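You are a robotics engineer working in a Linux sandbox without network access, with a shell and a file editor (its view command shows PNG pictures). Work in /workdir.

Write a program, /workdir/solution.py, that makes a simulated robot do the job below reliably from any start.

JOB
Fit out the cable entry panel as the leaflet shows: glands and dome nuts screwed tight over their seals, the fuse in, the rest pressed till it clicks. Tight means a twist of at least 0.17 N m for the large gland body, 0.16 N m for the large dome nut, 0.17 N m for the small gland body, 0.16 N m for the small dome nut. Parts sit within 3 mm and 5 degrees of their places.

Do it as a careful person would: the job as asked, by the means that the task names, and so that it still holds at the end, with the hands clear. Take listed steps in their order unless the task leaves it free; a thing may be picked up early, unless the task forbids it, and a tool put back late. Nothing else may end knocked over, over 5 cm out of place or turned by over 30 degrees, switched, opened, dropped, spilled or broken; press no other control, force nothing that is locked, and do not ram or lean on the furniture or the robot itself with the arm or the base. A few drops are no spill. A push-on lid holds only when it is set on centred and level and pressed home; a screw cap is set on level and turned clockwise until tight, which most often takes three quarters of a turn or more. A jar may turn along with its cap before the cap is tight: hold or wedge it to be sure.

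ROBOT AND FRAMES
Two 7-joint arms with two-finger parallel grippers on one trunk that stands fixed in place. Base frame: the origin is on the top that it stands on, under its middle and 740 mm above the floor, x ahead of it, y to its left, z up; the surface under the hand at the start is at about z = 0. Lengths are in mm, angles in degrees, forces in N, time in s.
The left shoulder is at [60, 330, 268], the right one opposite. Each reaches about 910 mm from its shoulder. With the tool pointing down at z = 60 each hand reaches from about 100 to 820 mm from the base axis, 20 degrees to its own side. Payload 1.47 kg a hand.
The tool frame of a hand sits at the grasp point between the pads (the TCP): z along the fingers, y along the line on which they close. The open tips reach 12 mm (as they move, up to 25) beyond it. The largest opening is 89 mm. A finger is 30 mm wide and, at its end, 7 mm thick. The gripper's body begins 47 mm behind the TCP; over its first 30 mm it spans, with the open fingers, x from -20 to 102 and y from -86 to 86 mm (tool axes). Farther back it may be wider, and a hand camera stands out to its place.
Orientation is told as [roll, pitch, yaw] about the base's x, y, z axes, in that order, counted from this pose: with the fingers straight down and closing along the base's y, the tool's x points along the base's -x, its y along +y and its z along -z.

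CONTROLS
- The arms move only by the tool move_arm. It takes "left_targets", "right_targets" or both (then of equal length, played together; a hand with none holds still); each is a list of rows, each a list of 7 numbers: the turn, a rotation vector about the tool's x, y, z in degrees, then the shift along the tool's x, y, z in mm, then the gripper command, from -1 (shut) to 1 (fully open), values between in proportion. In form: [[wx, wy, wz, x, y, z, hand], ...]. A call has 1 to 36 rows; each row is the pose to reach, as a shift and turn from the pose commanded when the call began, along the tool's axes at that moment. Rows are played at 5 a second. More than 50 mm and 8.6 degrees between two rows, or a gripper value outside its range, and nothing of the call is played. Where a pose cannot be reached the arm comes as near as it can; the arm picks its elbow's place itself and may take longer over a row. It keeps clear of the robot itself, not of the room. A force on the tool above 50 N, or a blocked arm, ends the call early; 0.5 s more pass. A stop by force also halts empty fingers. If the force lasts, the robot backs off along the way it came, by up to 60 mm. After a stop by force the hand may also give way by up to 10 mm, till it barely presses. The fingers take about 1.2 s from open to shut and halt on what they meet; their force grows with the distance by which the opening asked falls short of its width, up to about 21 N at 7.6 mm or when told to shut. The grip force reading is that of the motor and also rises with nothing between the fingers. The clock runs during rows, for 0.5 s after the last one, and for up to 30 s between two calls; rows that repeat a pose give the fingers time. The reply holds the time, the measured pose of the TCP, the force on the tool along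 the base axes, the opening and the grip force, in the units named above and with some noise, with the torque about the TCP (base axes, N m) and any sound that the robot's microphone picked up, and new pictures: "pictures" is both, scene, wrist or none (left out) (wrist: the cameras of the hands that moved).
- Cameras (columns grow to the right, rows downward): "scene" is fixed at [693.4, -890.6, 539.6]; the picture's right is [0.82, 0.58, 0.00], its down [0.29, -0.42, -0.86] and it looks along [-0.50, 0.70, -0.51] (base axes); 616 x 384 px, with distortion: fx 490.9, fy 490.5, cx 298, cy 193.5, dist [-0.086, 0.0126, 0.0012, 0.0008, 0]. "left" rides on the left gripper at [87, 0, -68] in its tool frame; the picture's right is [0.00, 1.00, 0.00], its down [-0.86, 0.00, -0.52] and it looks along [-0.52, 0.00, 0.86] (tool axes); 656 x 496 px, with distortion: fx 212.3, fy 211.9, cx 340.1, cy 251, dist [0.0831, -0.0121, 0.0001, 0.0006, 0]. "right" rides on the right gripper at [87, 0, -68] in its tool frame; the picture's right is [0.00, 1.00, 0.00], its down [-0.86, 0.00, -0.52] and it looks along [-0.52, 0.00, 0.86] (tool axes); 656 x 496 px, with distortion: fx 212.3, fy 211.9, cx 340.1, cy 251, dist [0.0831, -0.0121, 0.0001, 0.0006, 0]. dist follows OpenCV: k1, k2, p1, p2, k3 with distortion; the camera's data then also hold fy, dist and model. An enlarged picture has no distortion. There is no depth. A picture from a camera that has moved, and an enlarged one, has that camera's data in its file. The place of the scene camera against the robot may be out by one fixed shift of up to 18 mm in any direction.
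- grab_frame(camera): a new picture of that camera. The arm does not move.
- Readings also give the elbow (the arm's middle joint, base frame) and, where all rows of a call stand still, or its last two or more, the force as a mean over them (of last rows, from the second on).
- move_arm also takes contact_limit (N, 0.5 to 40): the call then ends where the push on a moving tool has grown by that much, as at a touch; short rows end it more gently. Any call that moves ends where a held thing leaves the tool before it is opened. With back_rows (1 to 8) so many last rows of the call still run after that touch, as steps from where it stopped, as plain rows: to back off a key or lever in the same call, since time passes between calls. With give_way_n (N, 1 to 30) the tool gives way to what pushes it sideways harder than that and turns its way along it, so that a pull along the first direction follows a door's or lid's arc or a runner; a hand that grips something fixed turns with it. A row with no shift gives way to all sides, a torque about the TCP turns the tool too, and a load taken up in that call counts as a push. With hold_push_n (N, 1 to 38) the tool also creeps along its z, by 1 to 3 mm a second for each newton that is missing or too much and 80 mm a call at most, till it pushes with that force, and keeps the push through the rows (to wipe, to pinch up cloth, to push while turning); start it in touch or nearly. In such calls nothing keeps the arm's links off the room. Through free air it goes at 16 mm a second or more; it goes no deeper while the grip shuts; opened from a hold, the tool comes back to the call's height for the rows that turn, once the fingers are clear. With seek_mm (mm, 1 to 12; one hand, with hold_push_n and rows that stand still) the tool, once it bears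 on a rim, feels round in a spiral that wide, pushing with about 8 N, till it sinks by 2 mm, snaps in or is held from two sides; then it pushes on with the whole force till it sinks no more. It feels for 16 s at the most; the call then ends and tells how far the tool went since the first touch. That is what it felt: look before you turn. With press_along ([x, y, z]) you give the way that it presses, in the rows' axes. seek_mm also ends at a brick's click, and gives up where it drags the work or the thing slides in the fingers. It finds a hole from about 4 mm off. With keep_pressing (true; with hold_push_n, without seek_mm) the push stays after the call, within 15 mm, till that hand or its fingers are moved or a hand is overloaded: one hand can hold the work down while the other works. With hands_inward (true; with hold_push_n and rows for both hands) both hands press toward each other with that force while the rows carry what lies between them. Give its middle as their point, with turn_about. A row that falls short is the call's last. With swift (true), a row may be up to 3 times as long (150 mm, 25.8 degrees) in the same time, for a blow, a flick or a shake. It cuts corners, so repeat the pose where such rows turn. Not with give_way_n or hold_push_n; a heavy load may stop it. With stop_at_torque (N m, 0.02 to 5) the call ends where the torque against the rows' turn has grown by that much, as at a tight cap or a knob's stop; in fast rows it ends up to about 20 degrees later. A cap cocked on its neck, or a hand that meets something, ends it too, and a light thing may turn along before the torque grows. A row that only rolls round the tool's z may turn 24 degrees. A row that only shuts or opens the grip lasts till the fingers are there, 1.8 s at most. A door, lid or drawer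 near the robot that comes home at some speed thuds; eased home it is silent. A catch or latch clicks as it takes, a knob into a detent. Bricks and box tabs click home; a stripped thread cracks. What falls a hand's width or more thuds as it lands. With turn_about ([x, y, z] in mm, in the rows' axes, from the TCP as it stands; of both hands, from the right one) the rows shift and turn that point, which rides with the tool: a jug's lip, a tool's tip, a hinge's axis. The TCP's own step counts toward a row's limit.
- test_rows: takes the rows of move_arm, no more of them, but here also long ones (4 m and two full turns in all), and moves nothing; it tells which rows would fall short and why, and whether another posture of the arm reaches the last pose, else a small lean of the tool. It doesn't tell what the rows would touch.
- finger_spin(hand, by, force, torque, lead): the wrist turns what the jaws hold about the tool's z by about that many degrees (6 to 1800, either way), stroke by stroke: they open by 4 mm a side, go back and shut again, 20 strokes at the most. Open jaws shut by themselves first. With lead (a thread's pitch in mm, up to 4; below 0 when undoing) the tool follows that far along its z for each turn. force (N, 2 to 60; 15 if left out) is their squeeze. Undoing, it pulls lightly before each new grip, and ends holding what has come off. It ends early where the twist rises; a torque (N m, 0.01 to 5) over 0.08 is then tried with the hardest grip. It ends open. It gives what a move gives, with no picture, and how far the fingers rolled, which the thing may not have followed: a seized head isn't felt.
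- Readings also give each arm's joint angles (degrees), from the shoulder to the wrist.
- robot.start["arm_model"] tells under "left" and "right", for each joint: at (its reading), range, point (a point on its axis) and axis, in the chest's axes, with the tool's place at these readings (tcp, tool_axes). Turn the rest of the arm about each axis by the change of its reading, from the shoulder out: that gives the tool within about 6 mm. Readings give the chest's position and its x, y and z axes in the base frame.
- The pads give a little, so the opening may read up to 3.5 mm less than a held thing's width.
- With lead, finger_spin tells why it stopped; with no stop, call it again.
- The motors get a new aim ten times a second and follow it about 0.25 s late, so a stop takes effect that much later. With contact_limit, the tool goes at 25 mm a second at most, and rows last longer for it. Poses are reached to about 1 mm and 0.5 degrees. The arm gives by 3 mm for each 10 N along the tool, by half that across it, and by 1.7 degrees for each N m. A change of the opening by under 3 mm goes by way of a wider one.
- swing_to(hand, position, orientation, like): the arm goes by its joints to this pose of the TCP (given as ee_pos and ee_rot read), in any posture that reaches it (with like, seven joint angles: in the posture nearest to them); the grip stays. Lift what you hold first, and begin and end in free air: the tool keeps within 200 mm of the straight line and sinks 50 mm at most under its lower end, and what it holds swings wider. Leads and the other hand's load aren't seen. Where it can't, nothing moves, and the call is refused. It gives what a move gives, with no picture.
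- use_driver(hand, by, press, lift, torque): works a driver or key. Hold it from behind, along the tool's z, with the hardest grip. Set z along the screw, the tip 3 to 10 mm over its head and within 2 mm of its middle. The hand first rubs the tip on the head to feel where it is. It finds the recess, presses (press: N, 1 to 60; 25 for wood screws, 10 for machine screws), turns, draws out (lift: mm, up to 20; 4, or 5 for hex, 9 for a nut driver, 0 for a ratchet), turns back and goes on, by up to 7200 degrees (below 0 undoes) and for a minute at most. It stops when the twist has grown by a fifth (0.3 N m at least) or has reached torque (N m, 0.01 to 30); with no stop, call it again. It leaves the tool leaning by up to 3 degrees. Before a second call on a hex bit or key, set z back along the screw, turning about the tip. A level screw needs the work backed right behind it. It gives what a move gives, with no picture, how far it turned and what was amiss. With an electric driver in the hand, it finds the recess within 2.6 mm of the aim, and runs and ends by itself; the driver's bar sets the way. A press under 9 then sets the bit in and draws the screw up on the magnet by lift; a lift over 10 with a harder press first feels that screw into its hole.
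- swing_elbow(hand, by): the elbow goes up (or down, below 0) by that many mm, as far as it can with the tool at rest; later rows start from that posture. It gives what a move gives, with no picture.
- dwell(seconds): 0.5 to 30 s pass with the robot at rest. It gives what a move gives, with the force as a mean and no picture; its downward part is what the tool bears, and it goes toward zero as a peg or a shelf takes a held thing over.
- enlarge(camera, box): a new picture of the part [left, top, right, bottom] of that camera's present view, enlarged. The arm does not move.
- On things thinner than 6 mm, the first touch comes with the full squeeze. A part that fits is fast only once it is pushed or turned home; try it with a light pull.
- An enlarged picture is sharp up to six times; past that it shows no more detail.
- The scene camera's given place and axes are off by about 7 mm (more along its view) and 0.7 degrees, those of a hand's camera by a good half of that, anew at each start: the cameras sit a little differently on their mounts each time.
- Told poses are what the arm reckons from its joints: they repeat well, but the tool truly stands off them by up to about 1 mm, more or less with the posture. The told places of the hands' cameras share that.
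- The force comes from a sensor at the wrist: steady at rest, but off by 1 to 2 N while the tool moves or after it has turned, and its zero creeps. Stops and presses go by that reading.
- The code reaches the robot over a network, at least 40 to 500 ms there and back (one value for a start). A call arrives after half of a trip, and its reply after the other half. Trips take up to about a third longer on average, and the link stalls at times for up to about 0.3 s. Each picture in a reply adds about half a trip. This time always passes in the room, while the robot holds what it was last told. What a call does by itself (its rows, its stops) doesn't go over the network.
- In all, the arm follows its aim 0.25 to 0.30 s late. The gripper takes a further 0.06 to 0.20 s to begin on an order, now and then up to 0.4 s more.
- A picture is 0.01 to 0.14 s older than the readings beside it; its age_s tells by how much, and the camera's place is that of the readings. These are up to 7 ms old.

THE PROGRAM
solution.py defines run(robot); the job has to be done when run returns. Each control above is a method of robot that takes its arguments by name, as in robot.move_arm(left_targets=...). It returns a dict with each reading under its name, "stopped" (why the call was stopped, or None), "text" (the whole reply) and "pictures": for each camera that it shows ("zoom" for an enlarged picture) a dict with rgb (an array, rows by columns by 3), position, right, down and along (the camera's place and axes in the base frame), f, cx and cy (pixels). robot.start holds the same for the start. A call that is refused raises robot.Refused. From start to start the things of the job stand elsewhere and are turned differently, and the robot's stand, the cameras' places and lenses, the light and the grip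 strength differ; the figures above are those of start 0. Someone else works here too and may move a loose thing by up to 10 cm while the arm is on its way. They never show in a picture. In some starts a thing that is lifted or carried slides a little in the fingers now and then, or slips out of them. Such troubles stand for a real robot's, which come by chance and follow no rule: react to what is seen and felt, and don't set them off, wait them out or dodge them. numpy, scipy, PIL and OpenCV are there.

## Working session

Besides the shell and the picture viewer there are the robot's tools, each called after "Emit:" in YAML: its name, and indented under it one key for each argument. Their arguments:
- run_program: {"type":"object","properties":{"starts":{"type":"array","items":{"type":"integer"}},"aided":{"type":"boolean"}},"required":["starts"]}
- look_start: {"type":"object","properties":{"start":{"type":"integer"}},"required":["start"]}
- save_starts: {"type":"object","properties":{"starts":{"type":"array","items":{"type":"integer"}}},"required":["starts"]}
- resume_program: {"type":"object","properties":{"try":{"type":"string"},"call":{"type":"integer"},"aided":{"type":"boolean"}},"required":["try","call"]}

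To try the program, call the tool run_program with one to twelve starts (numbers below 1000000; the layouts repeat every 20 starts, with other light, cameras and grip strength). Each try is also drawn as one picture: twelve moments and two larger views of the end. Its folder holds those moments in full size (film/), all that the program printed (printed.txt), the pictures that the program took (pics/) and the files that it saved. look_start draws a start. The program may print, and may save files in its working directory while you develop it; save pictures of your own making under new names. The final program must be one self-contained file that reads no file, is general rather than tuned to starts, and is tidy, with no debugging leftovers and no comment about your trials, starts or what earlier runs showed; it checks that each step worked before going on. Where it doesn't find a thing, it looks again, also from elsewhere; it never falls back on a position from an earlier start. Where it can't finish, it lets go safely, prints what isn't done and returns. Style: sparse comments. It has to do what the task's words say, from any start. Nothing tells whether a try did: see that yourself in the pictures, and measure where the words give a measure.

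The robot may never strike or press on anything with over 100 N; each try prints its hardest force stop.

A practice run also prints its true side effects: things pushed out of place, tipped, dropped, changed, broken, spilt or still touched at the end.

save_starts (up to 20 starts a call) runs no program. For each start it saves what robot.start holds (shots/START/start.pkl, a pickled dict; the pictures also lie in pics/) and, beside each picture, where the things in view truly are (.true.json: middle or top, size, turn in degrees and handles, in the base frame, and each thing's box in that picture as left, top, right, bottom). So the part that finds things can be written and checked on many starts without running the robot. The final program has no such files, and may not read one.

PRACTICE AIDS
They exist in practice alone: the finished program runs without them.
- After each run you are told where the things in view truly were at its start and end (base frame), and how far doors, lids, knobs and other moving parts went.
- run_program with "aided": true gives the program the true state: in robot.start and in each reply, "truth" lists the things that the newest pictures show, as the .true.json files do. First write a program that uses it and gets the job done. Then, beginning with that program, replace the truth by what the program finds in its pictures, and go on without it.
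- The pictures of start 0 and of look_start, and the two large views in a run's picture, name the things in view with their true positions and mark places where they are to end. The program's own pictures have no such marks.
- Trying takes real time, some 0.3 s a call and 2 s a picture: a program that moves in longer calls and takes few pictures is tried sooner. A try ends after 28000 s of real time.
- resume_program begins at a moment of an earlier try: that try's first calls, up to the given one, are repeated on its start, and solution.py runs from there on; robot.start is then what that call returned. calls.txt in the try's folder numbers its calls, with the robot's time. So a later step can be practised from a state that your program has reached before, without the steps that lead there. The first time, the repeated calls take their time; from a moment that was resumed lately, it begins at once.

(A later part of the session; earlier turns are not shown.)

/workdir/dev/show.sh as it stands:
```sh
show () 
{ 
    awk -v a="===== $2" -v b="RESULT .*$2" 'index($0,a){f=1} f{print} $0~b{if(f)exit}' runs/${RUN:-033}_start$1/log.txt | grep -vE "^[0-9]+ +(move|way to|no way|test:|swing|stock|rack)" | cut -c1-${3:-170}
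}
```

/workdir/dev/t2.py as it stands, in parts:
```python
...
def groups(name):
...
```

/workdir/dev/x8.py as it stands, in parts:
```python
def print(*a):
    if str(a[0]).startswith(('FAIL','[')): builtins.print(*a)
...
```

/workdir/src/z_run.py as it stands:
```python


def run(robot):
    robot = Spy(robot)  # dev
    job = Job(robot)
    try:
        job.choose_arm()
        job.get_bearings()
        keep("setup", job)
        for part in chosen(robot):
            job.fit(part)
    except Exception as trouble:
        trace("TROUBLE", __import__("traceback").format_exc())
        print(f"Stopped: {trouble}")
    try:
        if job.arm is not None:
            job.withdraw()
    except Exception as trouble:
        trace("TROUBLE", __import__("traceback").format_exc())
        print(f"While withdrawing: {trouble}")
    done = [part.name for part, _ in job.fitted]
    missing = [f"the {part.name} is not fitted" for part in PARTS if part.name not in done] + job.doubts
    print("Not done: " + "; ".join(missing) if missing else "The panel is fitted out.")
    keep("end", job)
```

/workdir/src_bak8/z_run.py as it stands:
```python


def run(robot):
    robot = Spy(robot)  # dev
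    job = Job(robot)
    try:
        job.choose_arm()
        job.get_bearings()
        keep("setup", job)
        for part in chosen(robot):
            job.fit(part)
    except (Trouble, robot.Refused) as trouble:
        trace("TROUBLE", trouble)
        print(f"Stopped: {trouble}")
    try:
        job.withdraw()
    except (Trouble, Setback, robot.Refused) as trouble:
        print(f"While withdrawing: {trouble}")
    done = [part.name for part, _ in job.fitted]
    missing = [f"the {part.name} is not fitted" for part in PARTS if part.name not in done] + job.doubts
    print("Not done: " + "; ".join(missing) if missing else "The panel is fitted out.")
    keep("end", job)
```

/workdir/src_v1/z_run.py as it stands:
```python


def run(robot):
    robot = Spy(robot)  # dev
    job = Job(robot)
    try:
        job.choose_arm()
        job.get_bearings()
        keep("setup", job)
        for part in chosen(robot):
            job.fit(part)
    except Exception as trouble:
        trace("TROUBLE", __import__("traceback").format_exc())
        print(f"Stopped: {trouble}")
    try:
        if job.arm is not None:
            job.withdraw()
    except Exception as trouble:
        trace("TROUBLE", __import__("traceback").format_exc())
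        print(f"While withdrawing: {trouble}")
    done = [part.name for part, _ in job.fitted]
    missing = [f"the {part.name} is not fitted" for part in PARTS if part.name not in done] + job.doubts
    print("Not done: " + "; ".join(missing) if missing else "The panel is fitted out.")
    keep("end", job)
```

```bash
cd /workdir; . dev/show.sh; for s in 330 337; do echo "--- $s"; show $s "fuse holder" 190 | grep -vE "low |in hand|socket" | head -60; done
```

```text
--- 330
697 ===== fuse holder
700  examine [303.5,-27.27,4.0] fuse holder 1.0 TRUTH e[-0.12,-0.04,-0.45] foot4.0 yaw-156.0 eyaw-0.0 tilt0
705  grip [<[303.88,-28.04,51.95] y45.0 t0.0>,45.0,20.0,31.0,None] -79.26 [-3.0,16.4,58.3,134.8,-22.3,38.7,-63.0]
715 FORCED fuse holder
715 SETBACK fuse holder it slipped out of the fingers
715 ===== fuse holder
735 NOW fuse holder [201.0,84.0,16.0] 180 [98.0,-29.0,-29.0] seen
744  examine [46.45,42.07,0.0] white grommet -0.63 TRUTH e[-124.07,187.62,-0.5] foot0.0 yaw-104.0 eyaw-0.0 tilt0
744  level [fuse holder,90,-0.21,-3.97,TRUTH e[-156.37,-53.46,-6.06] foot0.0 yaw-111.0 eyaw0.0 tilt180]
749  examine [167.53,37.03,45.0] fuse holder 0.25 TRUTH e[-30.04,-61.35,44.51] foot0.0 yaw-111.0 eyaw-0.0 tilt180
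752  level [fuse holder,80,0.31,1.31,TRUTH e[-32.78,-41.93,38.2] foot0.0 yaw-111.0 eyaw-0.0 tilt180]
771  level4 0.25 0.63
771  propped [fuse holder,80,0.25,0.72,TRUTH e[-32.82,-42.11,38.66] foot0.0 yaw-111.0 eyaw-0.0 tilt180]
784  examine [347.05,145.81,45.0] white grommet 0.05 TRUTH e[163.39,319.09,44.5] foot0.0 yaw-104.0 eyaw-0.0 tilt0
786  level [fuse holder,80,0.18,-0.19,TRUTH e[138.92,73.18,38.42] foot0.0 yaw-111.0 eyaw-0.0 tilt180]
806  level4 0.13 -0.7
806  propped [fuse holder,60,0.31,0.62,TRUTH e[123.39,48.43,30.26] foot0.0 yaw-111.0 eyaw-0.0 tilt180]
815  examine [213.58,83.68,45.0] white grommet 0.21 TRUTH e[23.5,245.59,44.47] foot0.0 yaw-104.0 eyaw-0.0 tilt0
817  level [fuse holder,80,0.25,0.65,TRUTH e[24.47,-11.63,38.14] foot0.0 yaw-111.0 eyaw-0.0 tilt180]
831  level4 0.11 -1.02
831  propped [fuse holder,49,0.25,0.53,TRUTH e[6.79,5.63,30.13] foot0.0 yaw-111.0 eyaw-0.0 tilt180]
840  examine [273.3,107.34,45.0] fuse holder 0.06 TRUTH e[79.23,9.74,44.49] foot0.0 yaw-111.0 eyaw-0.0 tilt180
842  level [fuse holder,90,0.2,0.03,TRUTH e[85.01,6.6,38.64] foot0.0 yaw-111.0 eyaw-0.0 tilt180]
860  level4 0.15 -0.58
860  propped [fuse holder,3,0.75,2.81,TRUTH e[81.83,1.7,23.61] foot0.0 yaw-111.0 eyaw0.0 tilt180]
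871  grip [<[284.0,85.78,73.75] y-176.3 t0.0>,-176.32,19.96,29.96,-3.02] 51.15 [-23.1,-38.1,73.2,151.9,48.1,52.5,15.5]
877 ===== fuse holder
879 SETBACK fuse holder it slipped out of the fingers
879 ===== fuse holder
896 NOW fuse holder [201.0,84.0,16.0] 180 [98.0,-29.0,-29.0] seen
904  examine [44.59,42.69,0.0] white grommet -0.65 TRUTH e[-125.01,187.8,-0.5] foot0.0 yaw-104.0 eyaw-0.0 tilt0
904  level [fuse holder,90,-0.16,-3.85,TRUTH e[-163.58,-43.42,-5.95] foot0.0 yaw-111.0 eyaw-0.0 tilt180]
917  examine [149.43,469.93,0.0] white grommet -0.37 TRUTH e[-32.05,642.03,-0.49] foot0.0 yaw-104.0 eyaw-0.0 tilt0
919  level [fuse holder,80,-0.26,-5.75,TRUTH e[-54.06,395.36,-7.25] foot0.0 yaw-111.0 eyaw0.0 tilt180]
936  level4 -0.36 -6.87
936  propped [fuse holder,107,0.17,-0.41,TRUTH e[-51.81,403.98,-7.61] foot0.0 yaw-111.0 eyaw0.0 tilt180]
950  examine [347.32,146.36,45.0] white grommet 0.06 TRUTH e[150.92,304.2,44.5] foot0.0 yaw-104.0 eyaw-0.0 tilt0
952  level [fuse holder,80,0.21,0.15,TRUTH e[138.36,74.64,38.11] foot0.0 yaw-111.0 eyaw0.0 tilt180]
971  level4 0.14 -0.61
971  propped [fuse holder,62,0.3,0.7,TRUTH e[126.33,66.04,32.7] foot0.0 yaw-111.0 eyaw0.0 tilt180]
980  examine [166.85,37.59,45.0] fuse holder 0.18 TRUTH e[-32.17,-37.61,44.5] foot0.0 yaw-111.0 eyaw-0.0 tilt180
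982  level [fuse holder,90,0.29,1.06,TRUTH e[-24.66,-35.48,39.04] foot0.0 yaw-111.0 eyaw0.0 tilt180]
995  level4 0.11 -1.08
995  propped [fuse holder,97,0.24,0.46,TRUTH e[-33.14,-32.39,30.53] foot0.0 yaw-111.0 eyaw-0.0 tilt180]
1003  examine [213.13,84.13,45.0] white grommet 0.21 TRUTH e[23.01,243.7,44.45] foot0.0 yaw-104.0 eyaw-0.0 tilt0
1005  level [fuse holder,80,0.23,0.35,TRUTH e[4.16,0.55,38.13] foot0.0 yaw-111.0 eyaw0.0 tilt180]
1023  level4 0.16 -0.55
1023  propped [fuse holder,62,0.31,1.15,TRUTH e[10.98,-3.21,28.65] foot0.0 yaw-111.0 eyaw-0.0 tilt180]
1031  examine [272.79,108.45,45.0] white grommet 0.13 TRUTH e[100.98,253.07,44.5] foot0.0 yaw-104.0 eyaw-0.0 tilt0
1033  level [fuse holder,90,0.18,-0.2,TRUTH e[82.23,8.54,38.89] foot0.0 yaw-111.0 eyaw-0.0 tilt180]
1051  level4 0.12 -0.89
1051  propped [fuse holder,5,0.57,1.99,TRUTH e[84.56,2.68,24.91] foot0.0 yaw-111.0 eyaw-0.0 tilt180]
1060  examine [322.77,110.13,45.0] white grommet -0.02 TRUTH e[135.92,255.31,44.5] foot0.0 yaw-104.0 eyaw-0.0 tilt0
1062  level [fuse holder,80,0.21,0.12,TRUTH e[130.98,26.2,38.18] foot0.0 yaw-111.0 eyaw0.0 tilt180]
1080  level4 0.06 -1.71
1080  propped [fuse holder,15,0.43,0.73,TRUTH e[113.49,51.3,30.49] foot0.0 yaw-111.0 eyaw-0.0 tilt180]
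1092  examine [165.73,428.14,0.0] white grommet -0.32 TRUTH e[-3.25,573.9,-0.5] foot0.0 yaw-104.0 eyaw-0.0 tilt0
1095  level [fuse holder,90,-0.38,-6.53,TRUTH e[-47.98,338.07,-5.98] foot0.0 yaw-111.0 eyaw-0.0 tilt180]
1101  examine [300.92,71.83,45.0] fuse holder 0.42 TRUTH e[100.35,-11.0,44.44] foot0.0 yaw-111.0 eyaw-0.0 tilt180
1103  level [fuse holder,90,0.38,2.0,TRUTH e[105.72,-13.67,39.08] foot0.0 yaw-111.0 eyaw-0.0 tilt180]
--- 337
805 ===== fuse holder
807  examine [239.1,-4.93,4.0] fuse holder 0.99 TRUTH e[0.26,0.06,-0.34] foot4.0 yaw-119.0 eyaw-0.0 tilt0
811  grip [<[238.26,-3.94,51.95] y105.0 t0.0>,105.0,20.0,31.0,None] -13.09 [151.0,-41.7,-89.8,142.7,-55.7,53.6,27.3]
820 FORCED fuse holder
820 SETBACK fuse holder it slipped out of the fingers
820 ===== fuse holder
836 NOW fuse holder [250.0,220.0,16.0] 180 [18.0,-40.0,-29.0] seen
842  examine [214.06,94.39,45.0] fuse holder 0.09 TRUTH e[-42.4,-134.47,44.45] foot0.0 yaw101.0 eyaw0.0 tilt180
843  level [fuse holder,80,0.29,1.14,TRUTH e[-39.49,-132.81,37.84] foot0.0 yaw101.0 eyaw0.0 tilt180]
862  level4 0.14 -0.79
862  propped [fuse holder,93,0.3,1.14,TRUTH e[-8.47,-103.94,40.86] foot0.0 yaw101.0 eyaw0.0 tilt180]
870  examine [180.71,114.06,45.0] fuse cap -0.04 TRUTH e[40.53,48.06,45.0] foot0.0 yaw-115.0 eyaw-0.0 tilt0
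871  level [fuse holder,90,0.32,1.4,TRUTH e[-80.16,-109.34,39.57] foot0.0 yaw101.0 eyaw-0.0 tilt180]
884  level4 0.15 -0.6
884  propped [fuse holder,107,0.27,0.83,TRUTH e[-81.34,-97.45,34.41] foot0.0 yaw101.0 eyaw0.0 tilt180]
893  examine [339.12,224.95,45.0] white grommet 0.05 TRUTH e[204.44,236.98,44.5] foot0.0 yaw-142.0 eyaw-0.0 tilt0
895  level [fuse holder,80,0.13,-0.7,TRUTH e[76.43,15.97,37.98] foot0.0 yaw101.0 eyaw0.0 tilt180]
914  level4 0.12 -0.77
914  propped [fuse holder,118,0.52,2.04,TRUTH e[101.96,33.3,40.15] foot0.0 yaw101.0 eyaw-0.0 tilt180]
921  examine [273.25,178.59,45.0] white grommet 0.18 TRUTH e[151.81,186.52,44.47] foot0.0 yaw-142.0 eyaw-0.0 tilt0
923  level [fuse holder,90,0.21,0.06,TRUTH e[32.31,-48.84,39.11] foot0.0 yaw101.0 eyaw0.0 tilt180]
936  level4 0.15 -0.51
936  propped [fuse holder,7,0.55,1.85,TRUTH e[35.17,-64.46,24.42] foot0.0 yaw101.0 eyaw0.0 tilt180]
945  examine [155.93,143.16,45.0] fuse holder -0.1 TRUTH e[-96.73,-83.45,44.48] foot0.0 yaw101.0 eyaw0.0 tilt180
948  level [fuse holder,90,0.26,0.7,TRUTH e[-103.7,-77.0,39.2] foot0.0 yaw101.0 eyaw0.0 tilt180]
965  level4 0.11 -1.1
965  propped [fuse holder,56,0.29,1.01,TRUTH e[-85.68,-96.98,30.16] foot0.0 yaw101.0 eyaw-0.0 tilt180]
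973  examine [406.25,305.61,45.0] fuse holder 0.21 TRUTH e[158.95,100.04,44.47] foot0.0 yaw101.0 eyaw0.0 tilt180
975  level [fuse holder,90,0.49,3.51,TRUTH e[165.84,68.65,38.25] foot0.0 yaw101.0 eyaw-0.0 tilt180]
992  level4 0.3 1.22
992  propped [fuse holder,90,0.3,1.4,TRUTH e[165.83,68.74,38.2] foot0.0 yaw101.0 eyaw-0.0 tilt180]
1000  examine [248.72,192.95,45.0] white grommet 0.14 TRUTH e[118.55,214.95,44.48] foot0.0 yaw-142.0 eyaw-0.0 tilt0
1002  level [fuse holder,80,0.21,0.12,TRUTH e[-7.08,-21.63,38.43] foot0.0 yaw101.0 eyaw0.0 tilt180]
1019  level4 0.18 -0.26
1019  propped [fuse holder,153,0.24,0.36,TRUTH e[-0.39,-27.28,31.12] foot0.0 yaw101.0 eyaw0.0 tilt180]
1028  examine [353.8,261.96,60.7] fuse holder 0.12 TRUTH e[101.48,38.85,60.19] foot0.0 yaw101.0 eyaw0.0 tilt180
1030  level [fuse holder,180,0.44,1.62,TRUTH e[103.22,42.63,60.19] foot0.0 yaw101.0 eyaw0.0 tilt180]
1045  level4 0.28 0.58
1045  propped [fuse holder,47,0.42,1.74,TRUTH e[103.91,46.61,57.8] foot0.0 yaw101.0 eyaw-0.0 tilt180]
1054  examine [306.61,214.39,60.7] fuse holder 0.06 TRUTH e[56.57,-6.38,60.24] foot0.0 yaw101.0 eyaw0.0 tilt180
1056  level [fuse holder,90,0.35,1.01,TRUTH e[55.26,-5.89,54.72] foot0.0 yaw101.0 eyaw-0.0 tilt180]
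1072  level4 0.25 0.39
1072  propped [fuse holder,13,0.79,1.55,TRUTH e[52.23,-6.17,50.37] foot0.0 yaw101.0 eyaw0.0 tilt180]
1080  examine [284.21,157.73,45.0] white grommet 0.19 TRUTH e[157.39,181.62,44.43] foot0.0 yaw-142.0 eyaw-0.0 tilt0
1082  level [fuse holder,180,0.26,0.54,TRUTH e[33.22,-62.85,44.07] foot0.0 yaw101.0 eyaw0.0 tilt180]
1099  level4 0.23 0.29
1099  propped [fuse holder,6,0.75,2.82,TRUTH e[34.19,-64.02,24.12] foot0.0 yaw101.0 eyaw0.0 tilt180]
1109  grip [<[284.39,157.31,74.0] y-98.5 t0.0>,-98.46,20.0,30.0,-5.96] 119.12 [86.3,-36.0,-54.0,162.1,-39.6,48.4,148.3]
1114 ===== fuse holder
1121  set down <[532.26,281.86,49.4] y-65.5 t6.0> -5.96 [0.04,0.24,-0.3] [134.2,-33.1,-123.8,121.6,-43.0,50.9,152.3]
1126  examine [531.1,284.43,0.0] white grommet -0.39 TRUTH e[399.1,306.25,-0.44] foot0.0 yaw-142.0 eyaw-0.0 tilt0
1128  level [fuse holder,180,-0.0,-2.26,TRUTH e[280.14,66.91,-0.53] foot0.0 yaw101.0 eyaw0.0 tilt180]
1134  examine [200.94,-75.21,4.0] white grommet 0.12 TRUTH e[71.22,-50.26,3.5] foot0.0 yaw-142.0 eyaw-0.0 tilt0
1153 NOW fuse holder [250.0,220.0,16.0] 180 [18.0,-40.0,-29.0] seen
1159  examine [200.94,-75.21,4.0] white grommet 0.15 TRUTH e[70.83,-49.28,3.49] foot0.0 yaw-142.0 eyaw-0.0 tilt0
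1162  examine [219.1,-39.57,4.0] fuse holder 0.14 TRUTH e[-30.27,-258.9,3.49] foot0.0 yaw101.0 eyaw0.0 tilt180
1164  examine [217.38,94.39,45.0] fuse holder 0.13 TRUTH e[-41.74,-135.29,44.5] foot0.0 yaw101.0 eyaw0.0 tilt180
1166  level [fuse holder,80,0.26,0.7,TRUTH e[-39.66,-132.58,37.87] foot0.0 yaw101.0 eyaw-0.0 tilt180]
1180  level4 0.14 -0.75
1180  propped [fuse holder,120,0.5,1.55,TRUTH e[-6.84,-100.76,33.42] foot0.0 yaw101.0 eyaw0.0 tilt180]
```

```bash
cd /workdir; . dev/show.sh; echo "--- 333"; awk 'index($0,"===== fuse")&&!index($0,"holder"){f=1} f{print}' runs/033_start333/log.txt | grep -vE "^[0-9]+ +(move|way to|no way|test:|swing|stock|rack)" | cut -c1-170 | head -70; grep -h "RESULT FAIL" runs/033_*/log.txt
```

```text
--- 333
810 ===== fuse
813  examine [579.16,-259.34,4.0] fuse 0.8 TRUTH e[-0.31,-0.4,0.02] foot4.0 yaw-19.0 eyaw-0.0 tilt0
817  grip [<[578.69,-258.4,52.65] y-180.0 t0.0>,180.0,6.2,17.2,None] -7.86 [21.3,22.8,-14.2,115.3,8.1,42.9,2.2]
817  low 0.51 [-0.39,0.66,-0.19] TRUTH e[-0.7,0.26,-0.16] foot4.0 yaw-19.0 eyaw-0.0 tilt0
827 FORCED fuse
827 SETBACK fuse it slipped out of the fingers
827 ===== fuse
844 NOW fuse [549.0,-249.0,19.0] 90 [214.0,151.0,-26.0] seen
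850  examine [318.15,-223.46,45.0] fuse 0.07 TRUTH e[-222.03,32.98,42.0] foot15.0 yaw27.0 eyaw-0.0 tilt90
852  level [fuse,90,0.04,-2.33,TRUTH e[-232.47,11.28,29.03] foot15.0 yaw27.0 eyaw-0.0 tilt90]
869  level4 0.03 -2.39
869  propped [fuse,74,0.21,0.12,TRUTH e[-208.43,49.24,37.57] foot15.0 yaw27.0 eyaw-0.0 tilt90]
877  examine [276.31,-145.35,45.0] fuse -0.03 TRUTH e[-276.25,99.89,42.0] foot15.0 yaw27.0 eyaw-0.0 tilt90
879  level [fuse,90,0.04,-2.02,TRUTH e[-280.55,89.11,29.11] foot15.0 yaw27.0 eyaw-0.0 tilt90]
896  level4 0.02 -2.39
896  propped [fuse,91,0.39,1.7,TRUTH e[-300.69,117.18,29.26] foot15.0 yaw27.0 eyaw0.0 tilt90]
903  examine [310.15,-169.9,45.0] fuse 0.14 TRUTH e[-251.5,71.58,42.0] foot15.0 yaw27.0 eyaw-0.0 tilt90
905  level [fuse,90,0.2,0.05,TRUTH e[-225.76,92.98,29.1] foot15.0 yaw27.0 eyaw0.0 tilt90]
920  level4 0.46 2.13
920  propped [fuse,90,0.46,2.45,TRUTH e[-225.4,93.67,25.02] foot15.0 yaw27.0 eyaw-0.0 tilt90]
929  examine [256.67,-205.38,45.0] fuse 0.38 TRUTH e[-291.98,36.45,42.01] foot15.0 yaw27.0 eyaw-0.0 tilt90
931  level [fuse,90,0.24,0.37,TRUTH e[-284.59,54.24,29.14] foot15.0 yaw27.0 eyaw0.0 tilt90]
945  level4 0.26 0.62
945  propped [fuse,90,0.26,0.71,TRUTH e[-284.28,54.56,27.76] foot15.0 yaw27.0 eyaw-0.0 tilt90]
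954  examine [197.72,-151.31,45.0] fuse 0.41 TRUTH e[-341.11,85.75,42.02] foot15.0 yaw27.0 eyaw-0.0 tilt90
956  level [fuse,90,0.14,-0.68,TRUTH e[-346.25,110.82,29.21] foot15.0 yaw27.0 eyaw0.0 tilt90]
970  level4 0.13 -0.92
970  propped [fuse,90,0.33,1.74,TRUTH e[-375.21,73.43,25.59] foot15.0 yaw27.0 eyaw0.0 tilt90]
980  examine [171.64,-616.61,0.0] fuse -0.69 TRUTH e[-381.0,-378.87,-3.0] foot15.0 yaw27.0 eyaw-0.0 tilt90
982  level [fuse,90,-0.08,-4.01,TRUTH e[-363.78,-363.59,-14.59] foot15.0 yaw27.0 eyaw0.0 tilt90]
987  examine [539.82,-243.01,4.0] fuse -0.37 TRUTH e[-11.15,3.32,1.0] foot15.0 yaw27.0 eyaw-0.0 tilt90
992  examine [202.64,-637.02,0.0] fuse -0.17 TRUTH e[-343.57,-380.66,-3.0] foot15.0 yaw27.0 eyaw-0.0 tilt90
994  level [fuse,90,-0.22,-6.17,TRUTH e[-334.03,-400.73,-15.88] foot15.0 yaw27.0 eyaw-0.0 tilt90]
997  examine [136.23,-590.67,0.0] fuse -0.98 TRUTH e[-407.46,-332.97,-3.0] foot15.0 yaw27.0 eyaw-0.0 tilt90
999  level [fuse,90,0.02,-2.48,TRUTH e[-400.43,-327.57,-15.99] foot15.0 yaw27.0 eyaw0.0 tilt90]
1005  examine [614.5,-271.67,4.0] fuse -0.1 TRUTH e[63.84,-18.4,1.01] foot15.0 yaw27.0 eyaw-0.0 tilt90
1008  examine [204.21,-107.69,45.0] fuse 0.4 TRUTH e[-357.93,146.38,41.99] foot15.0 yaw27.0 eyaw-0.0 tilt90
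1010  level [fuse,90,0.28,1.12,TRUTH e[-344.59,129.73,29.07] foot15.0 yaw27.0 eyaw0.0 tilt90]
1026  level4 0.37 2.47
1026  propped [fuse,90,0.37,2.84,TRUTH e[-344.82,129.45,30.84] foot15.0 yaw27.0 eyaw0.0 tilt90]
1035  examine [576.16,-257.34,4.0] fuse -0.07 TRUTH e[29.47,-8.81,1.06] foot15.0 yaw27.0 eyaw-0.0 tilt90
1038  examine [302.35,-245.8,45.0] fuse -0.92 TRUTH e[-246.24,2.47,41.97] foot15.0 yaw27.0 eyaw-0.0 tilt90
1039  level [fuse,90,0.23,0.42,TRUTH e[-258.05,2.79,29.04] foot15.0 yaw27.0 eyaw-0.0 tilt90]
1056  level4 0.23 0.33
1056  propped [fuse,88,0.39,2.33,TRUTH e[-258.23,-14.82,26.42] foot15.0 yaw27.0 eyaw-0.0 tilt90]
1063  examine [234.06,-140.25,60.7] fuse -0.32 TRUTH e[-321.69,122.38,57.7] foot15.0 yaw27.0 eyaw-0.0 tilt90
1065  level [fuse,90,0.18,-0.19,TRUTH e[-328.21,94.51,44.46] foot15.0 yaw27.0 eyaw-0.0 tilt90]
1080  level4 0.12 -0.74
1080  propped [fuse,91,0.27,0.73,TRUTH e[-314.71,123.14,60.05] foot15.0 yaw27.0 eyaw0.0 tilt90]
1088  examine [281.3,-187.76,60.7] fuse -0.67 TRUTH e[-267.26,61.12,57.71] foot15.0 yaw27.0 eyaw-0.0 tilt90
1090  level [fuse,90,0.09,-1.2,TRUTH e[-280.78,47.85,44.85] foot15.0 yaw27.0 eyaw-0.0 tilt90]
1106  level4 0.11 -0.9
1106  propped [fuse,41,0.2,0.02,TRUTH e[-273.2,70.0,55.92] foot15.0 yaw27.0 eyaw-0.0 tilt90]
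1113  examine [337.81,-210.54,45.0] fuse 0.24 TRUTH e[-200.93,52.51,42.06] foot15.0 yaw27.0 eyaw-0.0 tilt90
1115  level [fuse,90,0.36,1.86,TRUTH e[-197.16,45.81,27.21] foot15.0 yaw27.0 eyaw-0.0 tilt90]
1131  level4 0.27 0.79
1131  propped [fuse,90,0.51,3.5,TRUTH e[-196.71,64.43,25.87] foot15.0 yaw27.0 eyaw-0.0 tilt90]
1142  grip [<[356.19,-181.03,69.43] y-135.0 t10.0>,-135.04,31.54,41.54,10.0] 18.26 [28.6,-8.2,-0.3,145.9,-3.5,52.0,-14.2]
1142  low 0.18 [-0.55,-0.23,0.1] TRUTH e[-197.2,64.26,25.97] foot15.0 yaw27.0 eyaw-0.0 tilt90
1142 SETBACK fuse it is no longer where it was seen
1142 ===== fuse
1160 NOW fuse [549.0,-249.0,19.0] 90 [214.0,151.0,-26.0] seen
1166  examine [310.33,-174.75,45.0] fuse 0.08 TRUTH e[-252.51,72.4,42.0] foot15.0 yaw27.0 eyaw-0.0 tilt90
1168  level [fuse,0,0.08,-1.44,TRUTH e[-252.05,73.11,41.91] foot15.0 yaw27.0 eyaw-0.0 tilt90]
1186  level4 0.08 -1.57
1186  propped [fuse,89,0.44,2.59,TRUTH e[-219.73,87.6,25.71] foot15.0 yaw27.0 eyaw-0.0 tilt90]
1196  examine [250.88,-198.37,45.0] fuse 0.43 TRUTH e[-293.56,37.8,41.99] foot15.0 yaw27.0 eyaw-0.0 tilt90
1198  level [fuse,90,0.32,1.05,TRUTH e[-284.13,53.52,29.09] foot15.0 yaw27.0 eyaw-0.0 tilt90]
1212  level4 0.22 0.26
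1212  propped [fuse,13,0.36,1.12,TRUTH e[-273.95,47.62,38.98] foot15.0 yaw27.0 eyaw0.0 tilt90]
1654 RESULT FAIL fuse holder True the fuse holder was not found within reach
778 RESULT FAIL mains inlet True the mains inlet could not be put down
3408 RESULT FAIL fuse True the fuse could not be fitted
1367 RESULT FAIL fuse holder True the fuse holder could not be put down
1646 RESULT FAIL fuse holder True the fuse holder was not found within reach
1518 RESULT FAIL fuse cap True the fuse cap was not found within reach
```

```bash
cd /workdir; cp -r src src_bak9; python3 - <<'E'
import re,glob,numpy as np,collections
R=collections.defaultdict(lambda:([],[]))
for f in sorted(glob.glob('runs/02[89]_*/log.txt')+glob.glob('runs/03[03]_*/log.txt')):
    for l in open(f):
        m=re.match(r'\d+\s+(level|propped) \[(.+?),(\d+),(-?[\d.]+),(-?[\d.]+),TRUTH e\[(.+?)\].*tilt(\d+)',l)
        if m:
            k,name,tilt,s,w,e,tt=m.groups(); e=np.linalg.norm([float(x) for x in e.split(',')])
            ok=e<6 and (abs(int(tilt)-int(tt))<25 or abs(180-int(tilt)-int(tt))<25)
            R[(k,name)][ok].append((float(s),float(w),int(tilt),f.split('/')[1][-3:]))
for k,(F,T) in sorted(R.items()):
    print(k,'TRUE n=%d'%len(T),[x[:3] for x in sorted(T)[:3]],' FALSE n=%d'%len(F),[x[:3] for x in sorted(F,key=lambda x:-x[1])[:4]])
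E
```

```text
Traceback (most recent call last):
  File "<stdin>", line 9, in <module>
TypeError: tuple indices must be integers or slices, not numpy.bool
```

```bash
cd /workdir; cat src/b_view.py | sed -n 60,130p; . dev/show.sh; show 332 "mains inlet" 170 | head -20; show 335 "fuse holder" 170 | tail -12;  show 338 "fuse cap" 170 | head -20
```

```text
        """Lightness, redness and blueness against the table top; 0 is neutral in the last two."""
        logs = np.log(self.rgb + 6) - np.log(self.table + 6).astype(np.float32)
        return np.dstack([logs.mean(2), logs[..., 0] - logs[..., 1] - 0.42, logs[..., 2] - logs[..., 1] - 0.16])

    @cached_property
    def matter(self):
        """From 0 where the green table shows to 1 where something else does."""
        light, red, blue = np.moveaxis(self.tones, 2, 0)
        green = -red / 0.42 * np.exp(np.clip(light, 0, 0.4))
        signs = (0.75 - green) / 0.5, (-red - 0.65) / 0.2, (blue - 0.05) / 0.2, (-0.9 - light) / 0.4
        return np.clip(np.max(signs, axis=0), 0, 1)

    def edges(self, points, tangents, reach):
        """Looks across model edges, up to reach mm either way: where they show, their normals and contrast."""
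        pixels = self.project(points)
        normals = unit(self.project(points + 0.1 * tangents) - pixels) @ [[0, -1], [1, 0]]
        span = max(2.5, reach / np.median(self.pixel_size(points)))
        steps = np.arange(-np.ceil(span) - 1, np.ceil(span) + 1.1, 0.5)
        profile = self.sample(self.rgb, pixels[:, None] + steps[:, None] * normals[:, None])
        slope = np.nan_to_num(np.linalg.norm(profile[:, 2:] - profile[:, :-2], axis=2))
        peaks = (slope[:, 1:-1] >= slope[:, :-2]) & (slope[:, 1:-1] > slope[:, 2:])
        steps = steps[2:-2]
        best = np.argmax(peaks * np.sqrt(slope[:, 1:-1]) * np.exp(-(steps / span) ** 2), axis=1)
        rows = np.arange(len(points))
        before, peak, after = (slope[rows, best + k] for k in range(3))
        offset = steps[best] + 0.25 * (after - before) / np.maximum(2 * peak - before - after, 1e-3)
        contrast = peak * peaks[rows, best] / np.sqrt(profile[rows, best + 2].mean(1) + 10)
        seen = np.isfinite(profile).all(axis=(1, 2))
        return pixels + offset[:, None] * normals, normals, np.where(seen, contrast, np.nan)


def align(views, model, guess, spread, reaches, start=None):
    """Fits parameters so that a model's edges fall on those in the views.

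    model(x, view) gives the visible edge points and tangents in the model's own frame and a function
    that turns parameters and such points into pixels. Returns the parameters and the share of edges found.
    """
    x, spread = np.array(guess if start is None else start, float), np.array(spread, float)
    free = np.flatnonzero(spread)
    support = 0.0
    for reach in reaches:
        matches = []
        for view in views:
            points, tangents, place = model(x, view)
            if len(points) > 5:
                world = place(x, points)
                found, normals, contrast = view.edges(world, place(x, points + tangents) - world, reach)
                seen = np.isfinite(contrast)
                matches.append((view, place, points[seen], found[seen], normals[seen], contrast[seen],
                                view.pixel_size(world[seen])))
        if sum(len(match[2]) for match in matches) < 10:
            return x, 0.0

        def gaps(x):
            return np.concatenate([((view.project(place(x, points)) - found) * normals).sum(1) * scale
                                   for view, place, points, found, normals, _, scale in matches])

        trust = np.clip(np.concatenate([match[5] for match in matches]) - 0.2, 0, 1)
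        noise = np.maximum(0.25 * reach, 0.5 * np.concatenate([match[6] for match in matches]))
        gap = gaps(x)
        slopes = np.stack([(gaps(x + 0.01 * np.eye(len(x))[k]) - gap) / 0.01 for k in free], 1)
        gap, slopes = np.nan_to_num(gap, nan=99.0), np.nan_to_num(slopes)
        step = np.zeros(len(free))
        for _ in range(6):
            # Neighbouring edge points share their errors, hence the 0.1.
            weights = 0.1 * trust / (1 + ((gap + slopes @ step) / noise / 1.5) ** 2) ** 2 / noise ** 2
            stiffness = slopes.T @ (weights[:, None] * slopes) + np.diag(spread[free] ** -2.0)
            step = np.linalg.solve(stiffness, (guess - x)[free] / spread[free] ** 2 - slopes.T @ (weights * gap))
        x[free] += step
        support = np.mean(np.clip(2 * trust, 0, 1) / (1 + ((gap + slopes @ step) / noise / 2) ** 4))
    return x, support
632 ===== mains inlet
635  examine [454.48,-332.79,0.0] mains inlet 0.74 TRUTH e[0.06,0.31,-0.45] foot0.0 yaw-24.0 eyaw-0.0 tilt0
642  grip [<[457.06,-329.69,44.23] y156.0 t0.0>,155.99,28.0,39.0,None] -24.06 [21.9,3.8,-21.6,143.6,2.2,33.0,22.4]
642  low 0.0 [-0.01,0.02,0.05] TRUTH e[-43.95,36.33,-0.4] foot0.0 yaw-26.0 eyaw2.0 tilt0
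642 SETBACK mains inlet it is no longer where it was seen
642 ===== mains inlet
658 NOW mains inlet [501.0,-366.0,14.0] 0 [313.0,-16.0,-31.0] seen
662  examine [498.86,-368.51,0.0] mains inlet 0.72 TRUTH e[-0.24,0.81,-0.47] foot0.0 yaw-26.0 eyaw0.3 tilt0
665  level [mains inlet,0,0.68,6.95,TRUTH e[-0.29,0.8,-0.32] foot0.0 yaw-26.0 eyaw0.2 tilt0]
678  grip [<[500.71,-365.2,44.23] y154.2 t0.0>,154.17,28.0,39.0,None] -21.27 [23.9,11.9,-28.2,134.2,9.7,35.6,14.1]
678  low 0.67 [0.21,0.16,-0.4] TRUTH e[-0.08,0.97,-0.73] foot0.0 yaw-26.0 eyaw0.1 tilt0
688 FORCED mains inlet
688 SETBACK mains inlet it slipped out of the fingers
688 ===== mains inlet
704 NOW mains inlet [506.0,-299.0,17.0] 75 [270.0,35.0,-28.0] seen
709  examine [509.74,-294.66,0.0] mains inlet 0.14 TRUTH e[-0.94,0.01,-3.48] foot-4.0 yaw-156.0 eyaw-0.3 tilt75
712  level [mains inlet,76,0.45,3.91,TRUTH e[-0.02,0.85,-0.32] foot-4.0 yaw-156.0 eyaw0.2 tilt75]
737  level4 0.4 3.22
737  propped [mains inlet,75,0.56,5.75,TRUTH e[0.3,0.95,0.07] foot-4.0 yaw-156.0 eyaw0.2 tilt75]
773  grip [<[510.43,-296.2,53.74] y-155.8 t25.0>,-155.76,28.14,38.14,-50.12] 19.95 [40.2,32.1,-37.5,105.8,10.8,72.5,-26.6]
958 ===== fuse holder
974 NOW fuse holder [285.0,199.0,61.0] 180 [8.0,-1.0,16.0] seen
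982  examine [101.01,448.33,0.0] white grommet -0.64 TRUTH e[-3.83,352.27,-0.5] foot0.0 yaw-165.0 eyaw-0.0 tilt0
982  level [fuse holder,90,-0.42,-6.04,TRUTH e[-189.8,261.53,-51.0] foot45.0 yaw46.0 eyaw0.0 tilt180]
989  examine [281.14,189.56,45.0] fuse holder 0.04 TRUTH e[0.38,-1.59,-0.5] foot45.0 yaw46.0 eyaw0.0 tilt180
991  level [fuse holder,180,0.53,3.2,TRUTH e[0.12,-0.4,-1.21] foot45.0 yaw46.0 eyaw0.0 tilt180]
1007  level4 0.53 3.77
1007  propped [fuse holder,180,0.53,4.34,TRUTH e[0.2,-0.14,-1.1] foot45.0 yaw46.0 eyaw0.0 tilt180]
1025  grip [<[270.0,190.09,82.95] y30.0 t25.0>,30.0,20.0,30.0,-65.0] -116.33 [60.9,-40.3,-10.8,172.4,-42.0,52.1,-69.7]
1025  low 0.69 [0.11,0.63,0.39] TRUTH e[0.3,0.5,-0.71] foot45.0 yaw46.0 eyaw0.0 tilt180
1031 ===== fuse holder
1367 RESULT FAIL fuse holder True the fuse holder could not be put down
1105 ===== fuse cap
1107  examine [483.33,-288.4,0.0] fuse cap 0.8 TRUTH e[0.06,0.68,0.04] foot0.0 yaw-67.0 eyaw-0.0 tilt0
1110  grip [<[484.06,-288.32,28.45] y-180.0 t0.0>,180.0,15.8,26.8,None] -5.61 [0.7,8.0,4.9,137.6,-1.0,34.4,6.2]
1110  low 0.76 [-0.17,0.09,1.24] TRUTH e[-0.11,0.77,1.28] foot0.0 yaw-67.0 eyaw-0.0 tilt0
1121 FORCED fuse cap
1121 SETBACK fuse cap it slipped out of the fingers
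1121 ===== fuse cap
1137 NOW fuse cap [387.0,-225.0,53.0] 90 [83.0,2.0,8.0] seen
1142  examine [378.31,-219.7,45.0] fuse cap 0.38 TRUTH e[-2.38,2.59,-0.99] foot42.0 yaw-42.0 eyaw-0.0 tilt90
1144  level [fuse cap,90,0.84,6.2,TRUTH e[0.12,0.25,1.12] foot42.0 yaw-42.0 eyaw0.0 tilt90]
1152  examine [424.4,-286.33,45.0] fuse cap 0.04 TRUTH e[44.57,-49.29,-1.0] foot42.0 yaw-42.0 eyaw-0.0 tilt90
1154  level [fuse cap,90,0.3,1.08,TRUTH e[52.69,-64.4,0.04] foot42.0 yaw-42.0 eyaw-0.0 tilt90]
1169  level4 0.15 -0.59
1169  propped [fuse cap,27,0.27,0.71,TRUTH e[48.6,-45.82,-2.35] foot42.0 yaw-42.0 eyaw0.0 tilt90]
1179  examine [413.4,-251.81,45.0] fuse cap 0.03 TRUTH e[37.24,-31.99,-1.0] foot42.0 yaw-42.0 eyaw-0.0 tilt90
1181  level [fuse cap,180,0.07,-1.41,TRUTH e[25.9,-40.03,-0.9] foot42.0 yaw-42.0 eyaw0.0 tilt90]
1199  level4 0.12 -0.95
1199  propped [fuse cap,33,0.26,0.68,TRUTH e[48.51,-45.0,-1.34] foot42.0 yaw-42.0 eyaw-0.0 tilt90]
1208  examine [338.08,-210.63,45.0] fuse cap -0.23 TRUTH e[-47.93,17.41,-0.99] foot42.0 yaw-42.0 eyaw-0.0 tilt90
1210  level [fuse cap,180,0.31,0.84,TRUTH e[-48.0,13.36,-0.89] foot42.0 yaw-42.0 eyaw0.0 tilt90]
```

```bash
cd /workdir; cat > dev/tf.py <<'E'
import re,glob,sys,numpy as np,collections
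R=collections.defaultdict(lambda:([],[]))
for pat in sys.argv[1:]:
  for f in sorted(glob.glob(f'runs/{pat}_*/log.txt')):
    for l in open(f):
        m=re.match(r'\d+\s+(level|propped) \[(.+?),(\d+),(-?[\d.]+),(-?[\d.]+),TRUTH e\[(.+?)\].*tilt(\d+)',l)
        if m:
            k,name,tilt,s,w,e,tt=m.groups(); e=np.linalg.norm([float(x) for x in e.split(',')])
            ok=bool(e<6 and (abs(int(tilt)-int(tt))<25 or abs(180-int(tilt)-int(tt))<25))
            R[(k,name)][ok].append((float(s),float(w),int(tilt),f.split('/')[1][-3:]))
for k,(F,T) in sorted(R.items()):
    print(*k,'| T%d'%len(T),*[x[:2] for x in sorted(T)[:3]],'| F%d'%len(F),*[x[:2] for x in sorted(F,key=lambda x:-x[1])[:3]])
E
python3 dev/tf.py 028 029 030 033; grep -E "^(77[0-9]) " runs/033_start332/log.txt | cut -c1-150 | head -12;  awk '$1>=1025 && $1<=1060' runs/033_start335/log.txt | cut -c1-170 | head -24
```

```text
level blue gland seal | T162 (0.42, 2.71) (0.46, 3.21) (0.52, 3.86) | F3 (0.32, 1.14) (0.13, -0.68) (0.12, -0.78)
level fuse | T8 (0.61, 5.83) (0.65, 5.21) (0.73, 7.04) | F97 (0.53, 4.71) (0.47, 3.83) (0.47, 3.76)
level fuse cap | T9 (0.58, 3.98) (0.65, 4.59) (0.65, 4.72) | F15 (0.35, 1.4) (0.3, 1.08) (0.37, 1.0)
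level fuse holder | T10 (0.53, 3.2) (0.7, 6.1) (0.74, 6.64) | F62 (0.49, 3.51) (0.38, 2.0) (0.35, 1.88)
level green indicator | T7 (0.47, 3.05) (0.53, 3.8) (0.54, 4.24) | F4 (0.89, 2.53) (0.7, 2.43) (0.17, -0.32)
level large dome nut | T14 (0.4, 2.77) (0.46, 4.55) (0.53, 4.52) | F0
level large gland body | T21 (0.56, 5.56) (0.6, 6.53) (0.66, 7.17) | F0
level mains inlet | T15 (0.17, -0.36) (0.45, 3.91) (0.55, 4.9) | F10 (0.36, 1.54) (0.27, 0.76) (0.24, 0.56)
level red gland seal | T114 (0.24, 0.47) (0.57, 4.41) (0.57, 4.48) | F44 (0.36, 1.59) (0.31, 1.14) (0.46, 1.13)
level small dome nut | T3 (0.64, 7.56) (0.66, 8.08) (0.71, 8.87) | F0
level small gland body | T17 (0.54, 4.72) (0.55, 4.87) (0.6, 5.99) | F8 (-0.22, -5.03) (-0.21, -5.41) (-0.23, -5.94)
level white grommet | T4 (0.62, 6.31) (0.71, 6.02) (0.75, 8.19) | F1 (0.41, 3.15)
propped blue gland seal | T3 (0.53, 5.04) (0.54, 4.22) (0.55, 4.02) | F2 (0.49, 1.51) (0.29, 1.03)
propped fuse | T0 | F77 (0.76, 4.04) (0.51, 4.01) (0.63, 3.56)
propped fuse cap | T2 (0.65, 5.03) (0.66, 5.06) | F10 (0.46, 2.3) (0.41, 1.9) (0.51, 1.85)
propped fuse holder | T1 (0.53, 4.34) | F50 (0.65, 5.33) (0.53, 4.02) (0.75, 2.97)
propped green indicator | T0 | F2 (0.2, -0.02) (0.2, -0.02)
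propped large dome nut | T1 (0.6, 7.0) | F2 (0.34, 2.26) (0.34, 2.25)
propped large gland body | T1 (0.65, 8.98) | F0
propped mains inlet | T3 (0.56, 5.75) (0.57, 4.5) (0.65, 7.19) | F0
propped red gland seal | T7 (0.3, 1.24) (0.46, 3.09) (0.51, 3.53) | F35 (0.49, 1.43) (0.33, 1.31) (0.45, 1.28)
propped small gland body | T1 (0.65, 6.47) | F7 (0.39, 2.67) (0.29, 1.26) (0.28, 1.16)
propped white grommet | T1 (0.61, 5.55) | F0
773    move 16  p[510.8,-296.4,78.4] e[0.37,-0.2,-0.32] yaw204.2 F[0.1,0.0,-0.1] M-0.02 o38.0 q7 -26.6  
773  grip [<[510.43,-296.2,53.74] y-155.8 t25.0>,-155.76,28.14,38.14,-50.12] 19.95 [40.2,32.1,-37.5,105.8,10.8,72.5,-26.6]
773  low 0.72 [-0.51,0.06,-0.15] TRUTH e[-0.21,1.0,-0.08] foot-4.0 yaw-156.0 eyaw0.2 tilt75
774    move 2  p[510.0,-296.2,71.0] e[0.08,-0.06,0.28] yaw204.2 F[0.2,0.0,-0.1] M-0.01 o38.0 q7 -26.7  
776    move 7 {contact_limit:6} p[509.9,-295.5,53.9] e[-0.03,0.65,0.11] yaw204.2 F[0.0,0.2,-0.1] M0.02 o38.0 q7 -26.9  
777    move 1  p[510.0,-295.6,54.0] e[0.07,0.55,0.21] yaw204.2 F[0.1,-0.2,0.5] M0.01 o28.1 q7 -26.9  
778    move 1  p[510.0,-295.5,54.0] e[0.07,0.65,0.21] yaw204.2 F[0.1,-0.1,0.5] M0.01 o28.1 q7 -26.9  
778 ===== mains inlet
778   no way to [506.38,-426.91,150.0] 94.34 0
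778   no way to [524.15,-424.7,150.0] 123.63 0
778   no way to [524.61,-360.76,150.0] -109.12 0
778   no way to [465.92,-426.85,150.0] 94.76 0
1025    move 3  p[269.5,189.8,116.7] e[-0.5,-0.29,0.35] yaw30.0 F[0.0,-0.3,0.3] M-0.01 o30.1 q7 -69.7  
1025  grip [<[270.0,190.09,82.95] y30.0 t25.0>,30.0,20.0,30.0,-65.0] -116.33 [60.9,-40.3,-10.8,172.4,-42.0,52.1,-69.7]
1025  low 0.69 [0.11,0.63,0.39] TRUTH e[0.3,0.5,-0.71] foot45.0 yaw46.0 eyaw0.0 tilt180
1026    move 2  p[269.6,190.8,108.2] e[-0.51,0.08,-0.15] yaw30.0 F[0.2,-0.1,0.2] M-0.01 o30.1 q7 -68.6  
1029    move 10 {contact_limit:6} p[269.9,190.9,82.9] e[-0.13,0.16,-0.03] yaw29.9 F[-0.1,0.0,0.0] M0.00 o30.1 q7 -64.2  
1031    move 1  p[270.0,190.8,83.1] e[-0.03,0.06,0.17] yaw30.0 F[0.1,0.1,0.3] M-0.01 o12.8 q7 -64.2  
1031    move 1  p[270.0,190.8,83.1] e[-0.03,0.06,0.17] yaw30.0 F[-0.1,-0.2,0.5] M0.00 o12.8 q7 -64.2  
1031 ===== fuse holder
1031   no way to [547.18,284.34,150.0] -122.66 0
1034    move 5  p[269.9,190.8,83.1] e[-0.13,0.06,0.17] yaw30.0 F[0.1,0.0,0.4] M0.00 o12.8 q7 -64.2  
1034   no way to [534.71,289.63,150.0] -93.15 0
1036    move 5  p[269.9,190.8,83.1] e[-0.13,0.06,0.17] yaw30.0 F[0.1,0.1,0.8] M0.00 o12.8 q7 -64.2  
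1036   no way to [368.74,469.79,150.0] -109.28 0
1038    move 5  p[269.9,190.8,83.1] e[-0.13,0.06,0.17] yaw30.0 F[-0.1,0.2,0.4] M-0.02 o12.8 q7 -64.2  
1038   no way to [362.07,468.3,150.0] -94.52 0
1041    move 5  p[269.9,190.8,83.1] e[-0.13,0.06,0.17] yaw30.0 F[-0.3,0.0,0.4] M-0.01 o12.8 q7 -64.2  
1041   no way to [416.53,469.31,150.0] -123.4 0
1043    move 5  p[269.9,190.8,83.1] e[-0.13,0.06,0.17] yaw30.0 F[0.0,-0.1,0.5] M0.00 o12.8 q7 -64.2  
1043   no way to [402.99,468.62,150.0] -94.06 0
1045    move 5  p[269.9,190.8,83.1] e[-0.13,0.06,0.17] yaw30.0 F[-0.2,0.1,0.5] M-0.01 o12.8 q7 -64.2  
1045   no way to [425.3,421.73,150.0] 108.85 0
1049    move 5  p[269.9,190.8,83.1] e[-0.13,0.06,0.17] yaw30.0 F[-0.1,0.0,0.8] M-0.01 o12.8 q7 -64.2  
1049   no way to [394.71,489.63,150.0] -123.51 0
1051    move 5  p[269.9,190.8,83.1] e[-0.13,0.06,0.17] yaw30.0 F[0.2,0.3,0.4] M-0.01 o12.8 q7 -64.2  
```

```bash
cd /workdir; ls dev | tr '\n' ' '; cat dev/build.sh; sed -n 1,80p dev/hooks.py 2>/dev/null | cut -c1-220; nproc
```

```text
bige.py build.sh col.py ctx.sh ed.py final.py final_v1.py fitpanel.py fitpanel2.py hooks.py layouts.py lib0.py lib1.py lib2.py m0.py mode.py mont.py p1.py p2.py short.py show.sh snaps.py sup.py t1.py t10.py t11.py t12.py t13.py t14.py t15.py t16.py t17.py t18.py t19.py t2.py t20.py t21.py t22.py t23.py t24.py t25.py t26.py t27.py t28.py t29.py t3.py t30.py t31.py t32.py t33.py t4.py t40.py t41.py t42.py t43.py t44.py t45.py t46.py t47.py t48.py t49.py t5.py t6.py t7.py t8.py t9.py tf.py vis.py x1.py x2.py x3.py x4.py x5.py x6.py x7.py x8.py x_data.py x_survey.py x_thread.py #!/bin/bash
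# build.sh [experiment.py]
cd /workdir; cat src/[a-y]_*.py dev/hooks.py dev/mode.py ${1:-src/z_run.py} > solution.py; python3 -c "import ast;ast.parse(open('solution.py').read())"


# ---- dev hooks
import pickle, builtins, time
LOG=open('log.txt','w'); DEV={'t':0,'truth':{},'n':0,'data':[]}
def fmt(x):
    if isinstance(x,Arm):
        a=x; ex=[l[:130] for l in DEV.get('text','').split('\n') if not l.startswith(('left_','right_','t:','chest','left joints','right joints','stopped','stops so'))]
        return f"p{fmt(a.pose.p)} e{fmt(a.pose.p-a.aim.p)} yaw{a.pose.yaw%360:.1f} F{fmt(a.force)} M{a.moment[2]:.2f} o{a.opening} q7 {a.joints[6]} {a.stopped[:18]+a.stopped[28:90]} {ex or ''}"
    if isinstance(x,Pose): return f"<{fmt(x.p)} y{wrap(x.yaw):.1f} t{min(x.tilt,180-x.tilt):.1f}>"
    if isinstance(x,(np.ndarray,np.floating,float)): return str(np.round(np.asarray(x,float),2).tolist()).replace(', ',',')
    if isinstance(x,(list,tuple)): return '['+','.join(fmt(v) for v in x)+']'
    if isinstance(x,dict): return '{'+','.join(f'{k}:{fmt(v)}' for k,v in x.items())+'}' if x else ''
    return str(x)
def trace(*a): builtins.print(f"{DEV['t']:.0f}",*map(fmt,a),file=LOG,flush=True)
def keep(kind,*a):
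    if kind=='reply':
        r=a[1]; DEV['t']=r['t']; DEV['text']=r['text']
        for t in r.get('truth') or []: DEV['truth'][t['name']]=t
    if kind=='picture':
        DEV['n']+=1; DEV['last']=dict(a[1],position=a[2].told.p); DEV['arm']=a[0]; DEV['view']=a[2]
    if kind=='case':
        pickle.dump(dict(zip(('tag','name','extra'),a),picture=DEV['last'],mount=DEV['arm'].mount,table=DEV['arm'].lens.table,hand=tuple(DEV['view'].hand),opening=DEV['arm'].opening,truth=DEV['truth'].get(a[1]),t=DEV['t'
    if kind=='setup':
        c=a[0]; arm=c.arm
        pickle.dump(dict(mount=arm.mount,panel=tuple(c.panel),leaflet=tuple(c.leaflet),truth=dict(DEV['truth']),side=arm.side,table=arm.lens.table,opening=0),open('setup.pkl','wb'))
    if kind=='fitted' and a[1].kind in('body','nut') and DEV['truth']:
        a[0].arm.picture(); trace(' YAWS',{n[:9]:t['yaw'] for n,t in DEV['truth'].items() if 'body' in n or 'nut' in n})
    if kind=='end' and 'END' in globals(): END(a[0])
def truth(part,pose):
    t=DEV['truth'].get(part.name)
    if not t or DEV.get('seen',{}).get(part.name)!=DEV['n']: return ''
    h=t['size'][2]; e=pose([0,0,h/2])-t['centre']
    return f"TRUTH e{fmt(e)} foot{t['foot_top_z'][0]} yaw{t['yaw']} eyaw{wrap(pose.yaw-t['yaw'],part.shape.period or 1e-9):.1f} tilt{t['tilt']}"
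class Spy:
    def __init__(s,r): s.r=r; s.start=r.start; s.Refused=r.Refused
    def __getattr__(s,n):
        f=getattr(s.r,n)
        def g(**k):
            r=f(**k)
            for t in r.get('truth') or []: DEV['truth'][t['name']]=t; DEV.setdefault('seen',{})[t['name']]=DEV['n']+(n in('enlarge','grab_frame'))
            if n=='test_rows' and 'fall short' in r['text']: trace('   test:',r['text'][:150])
            return r
        return g
2
```

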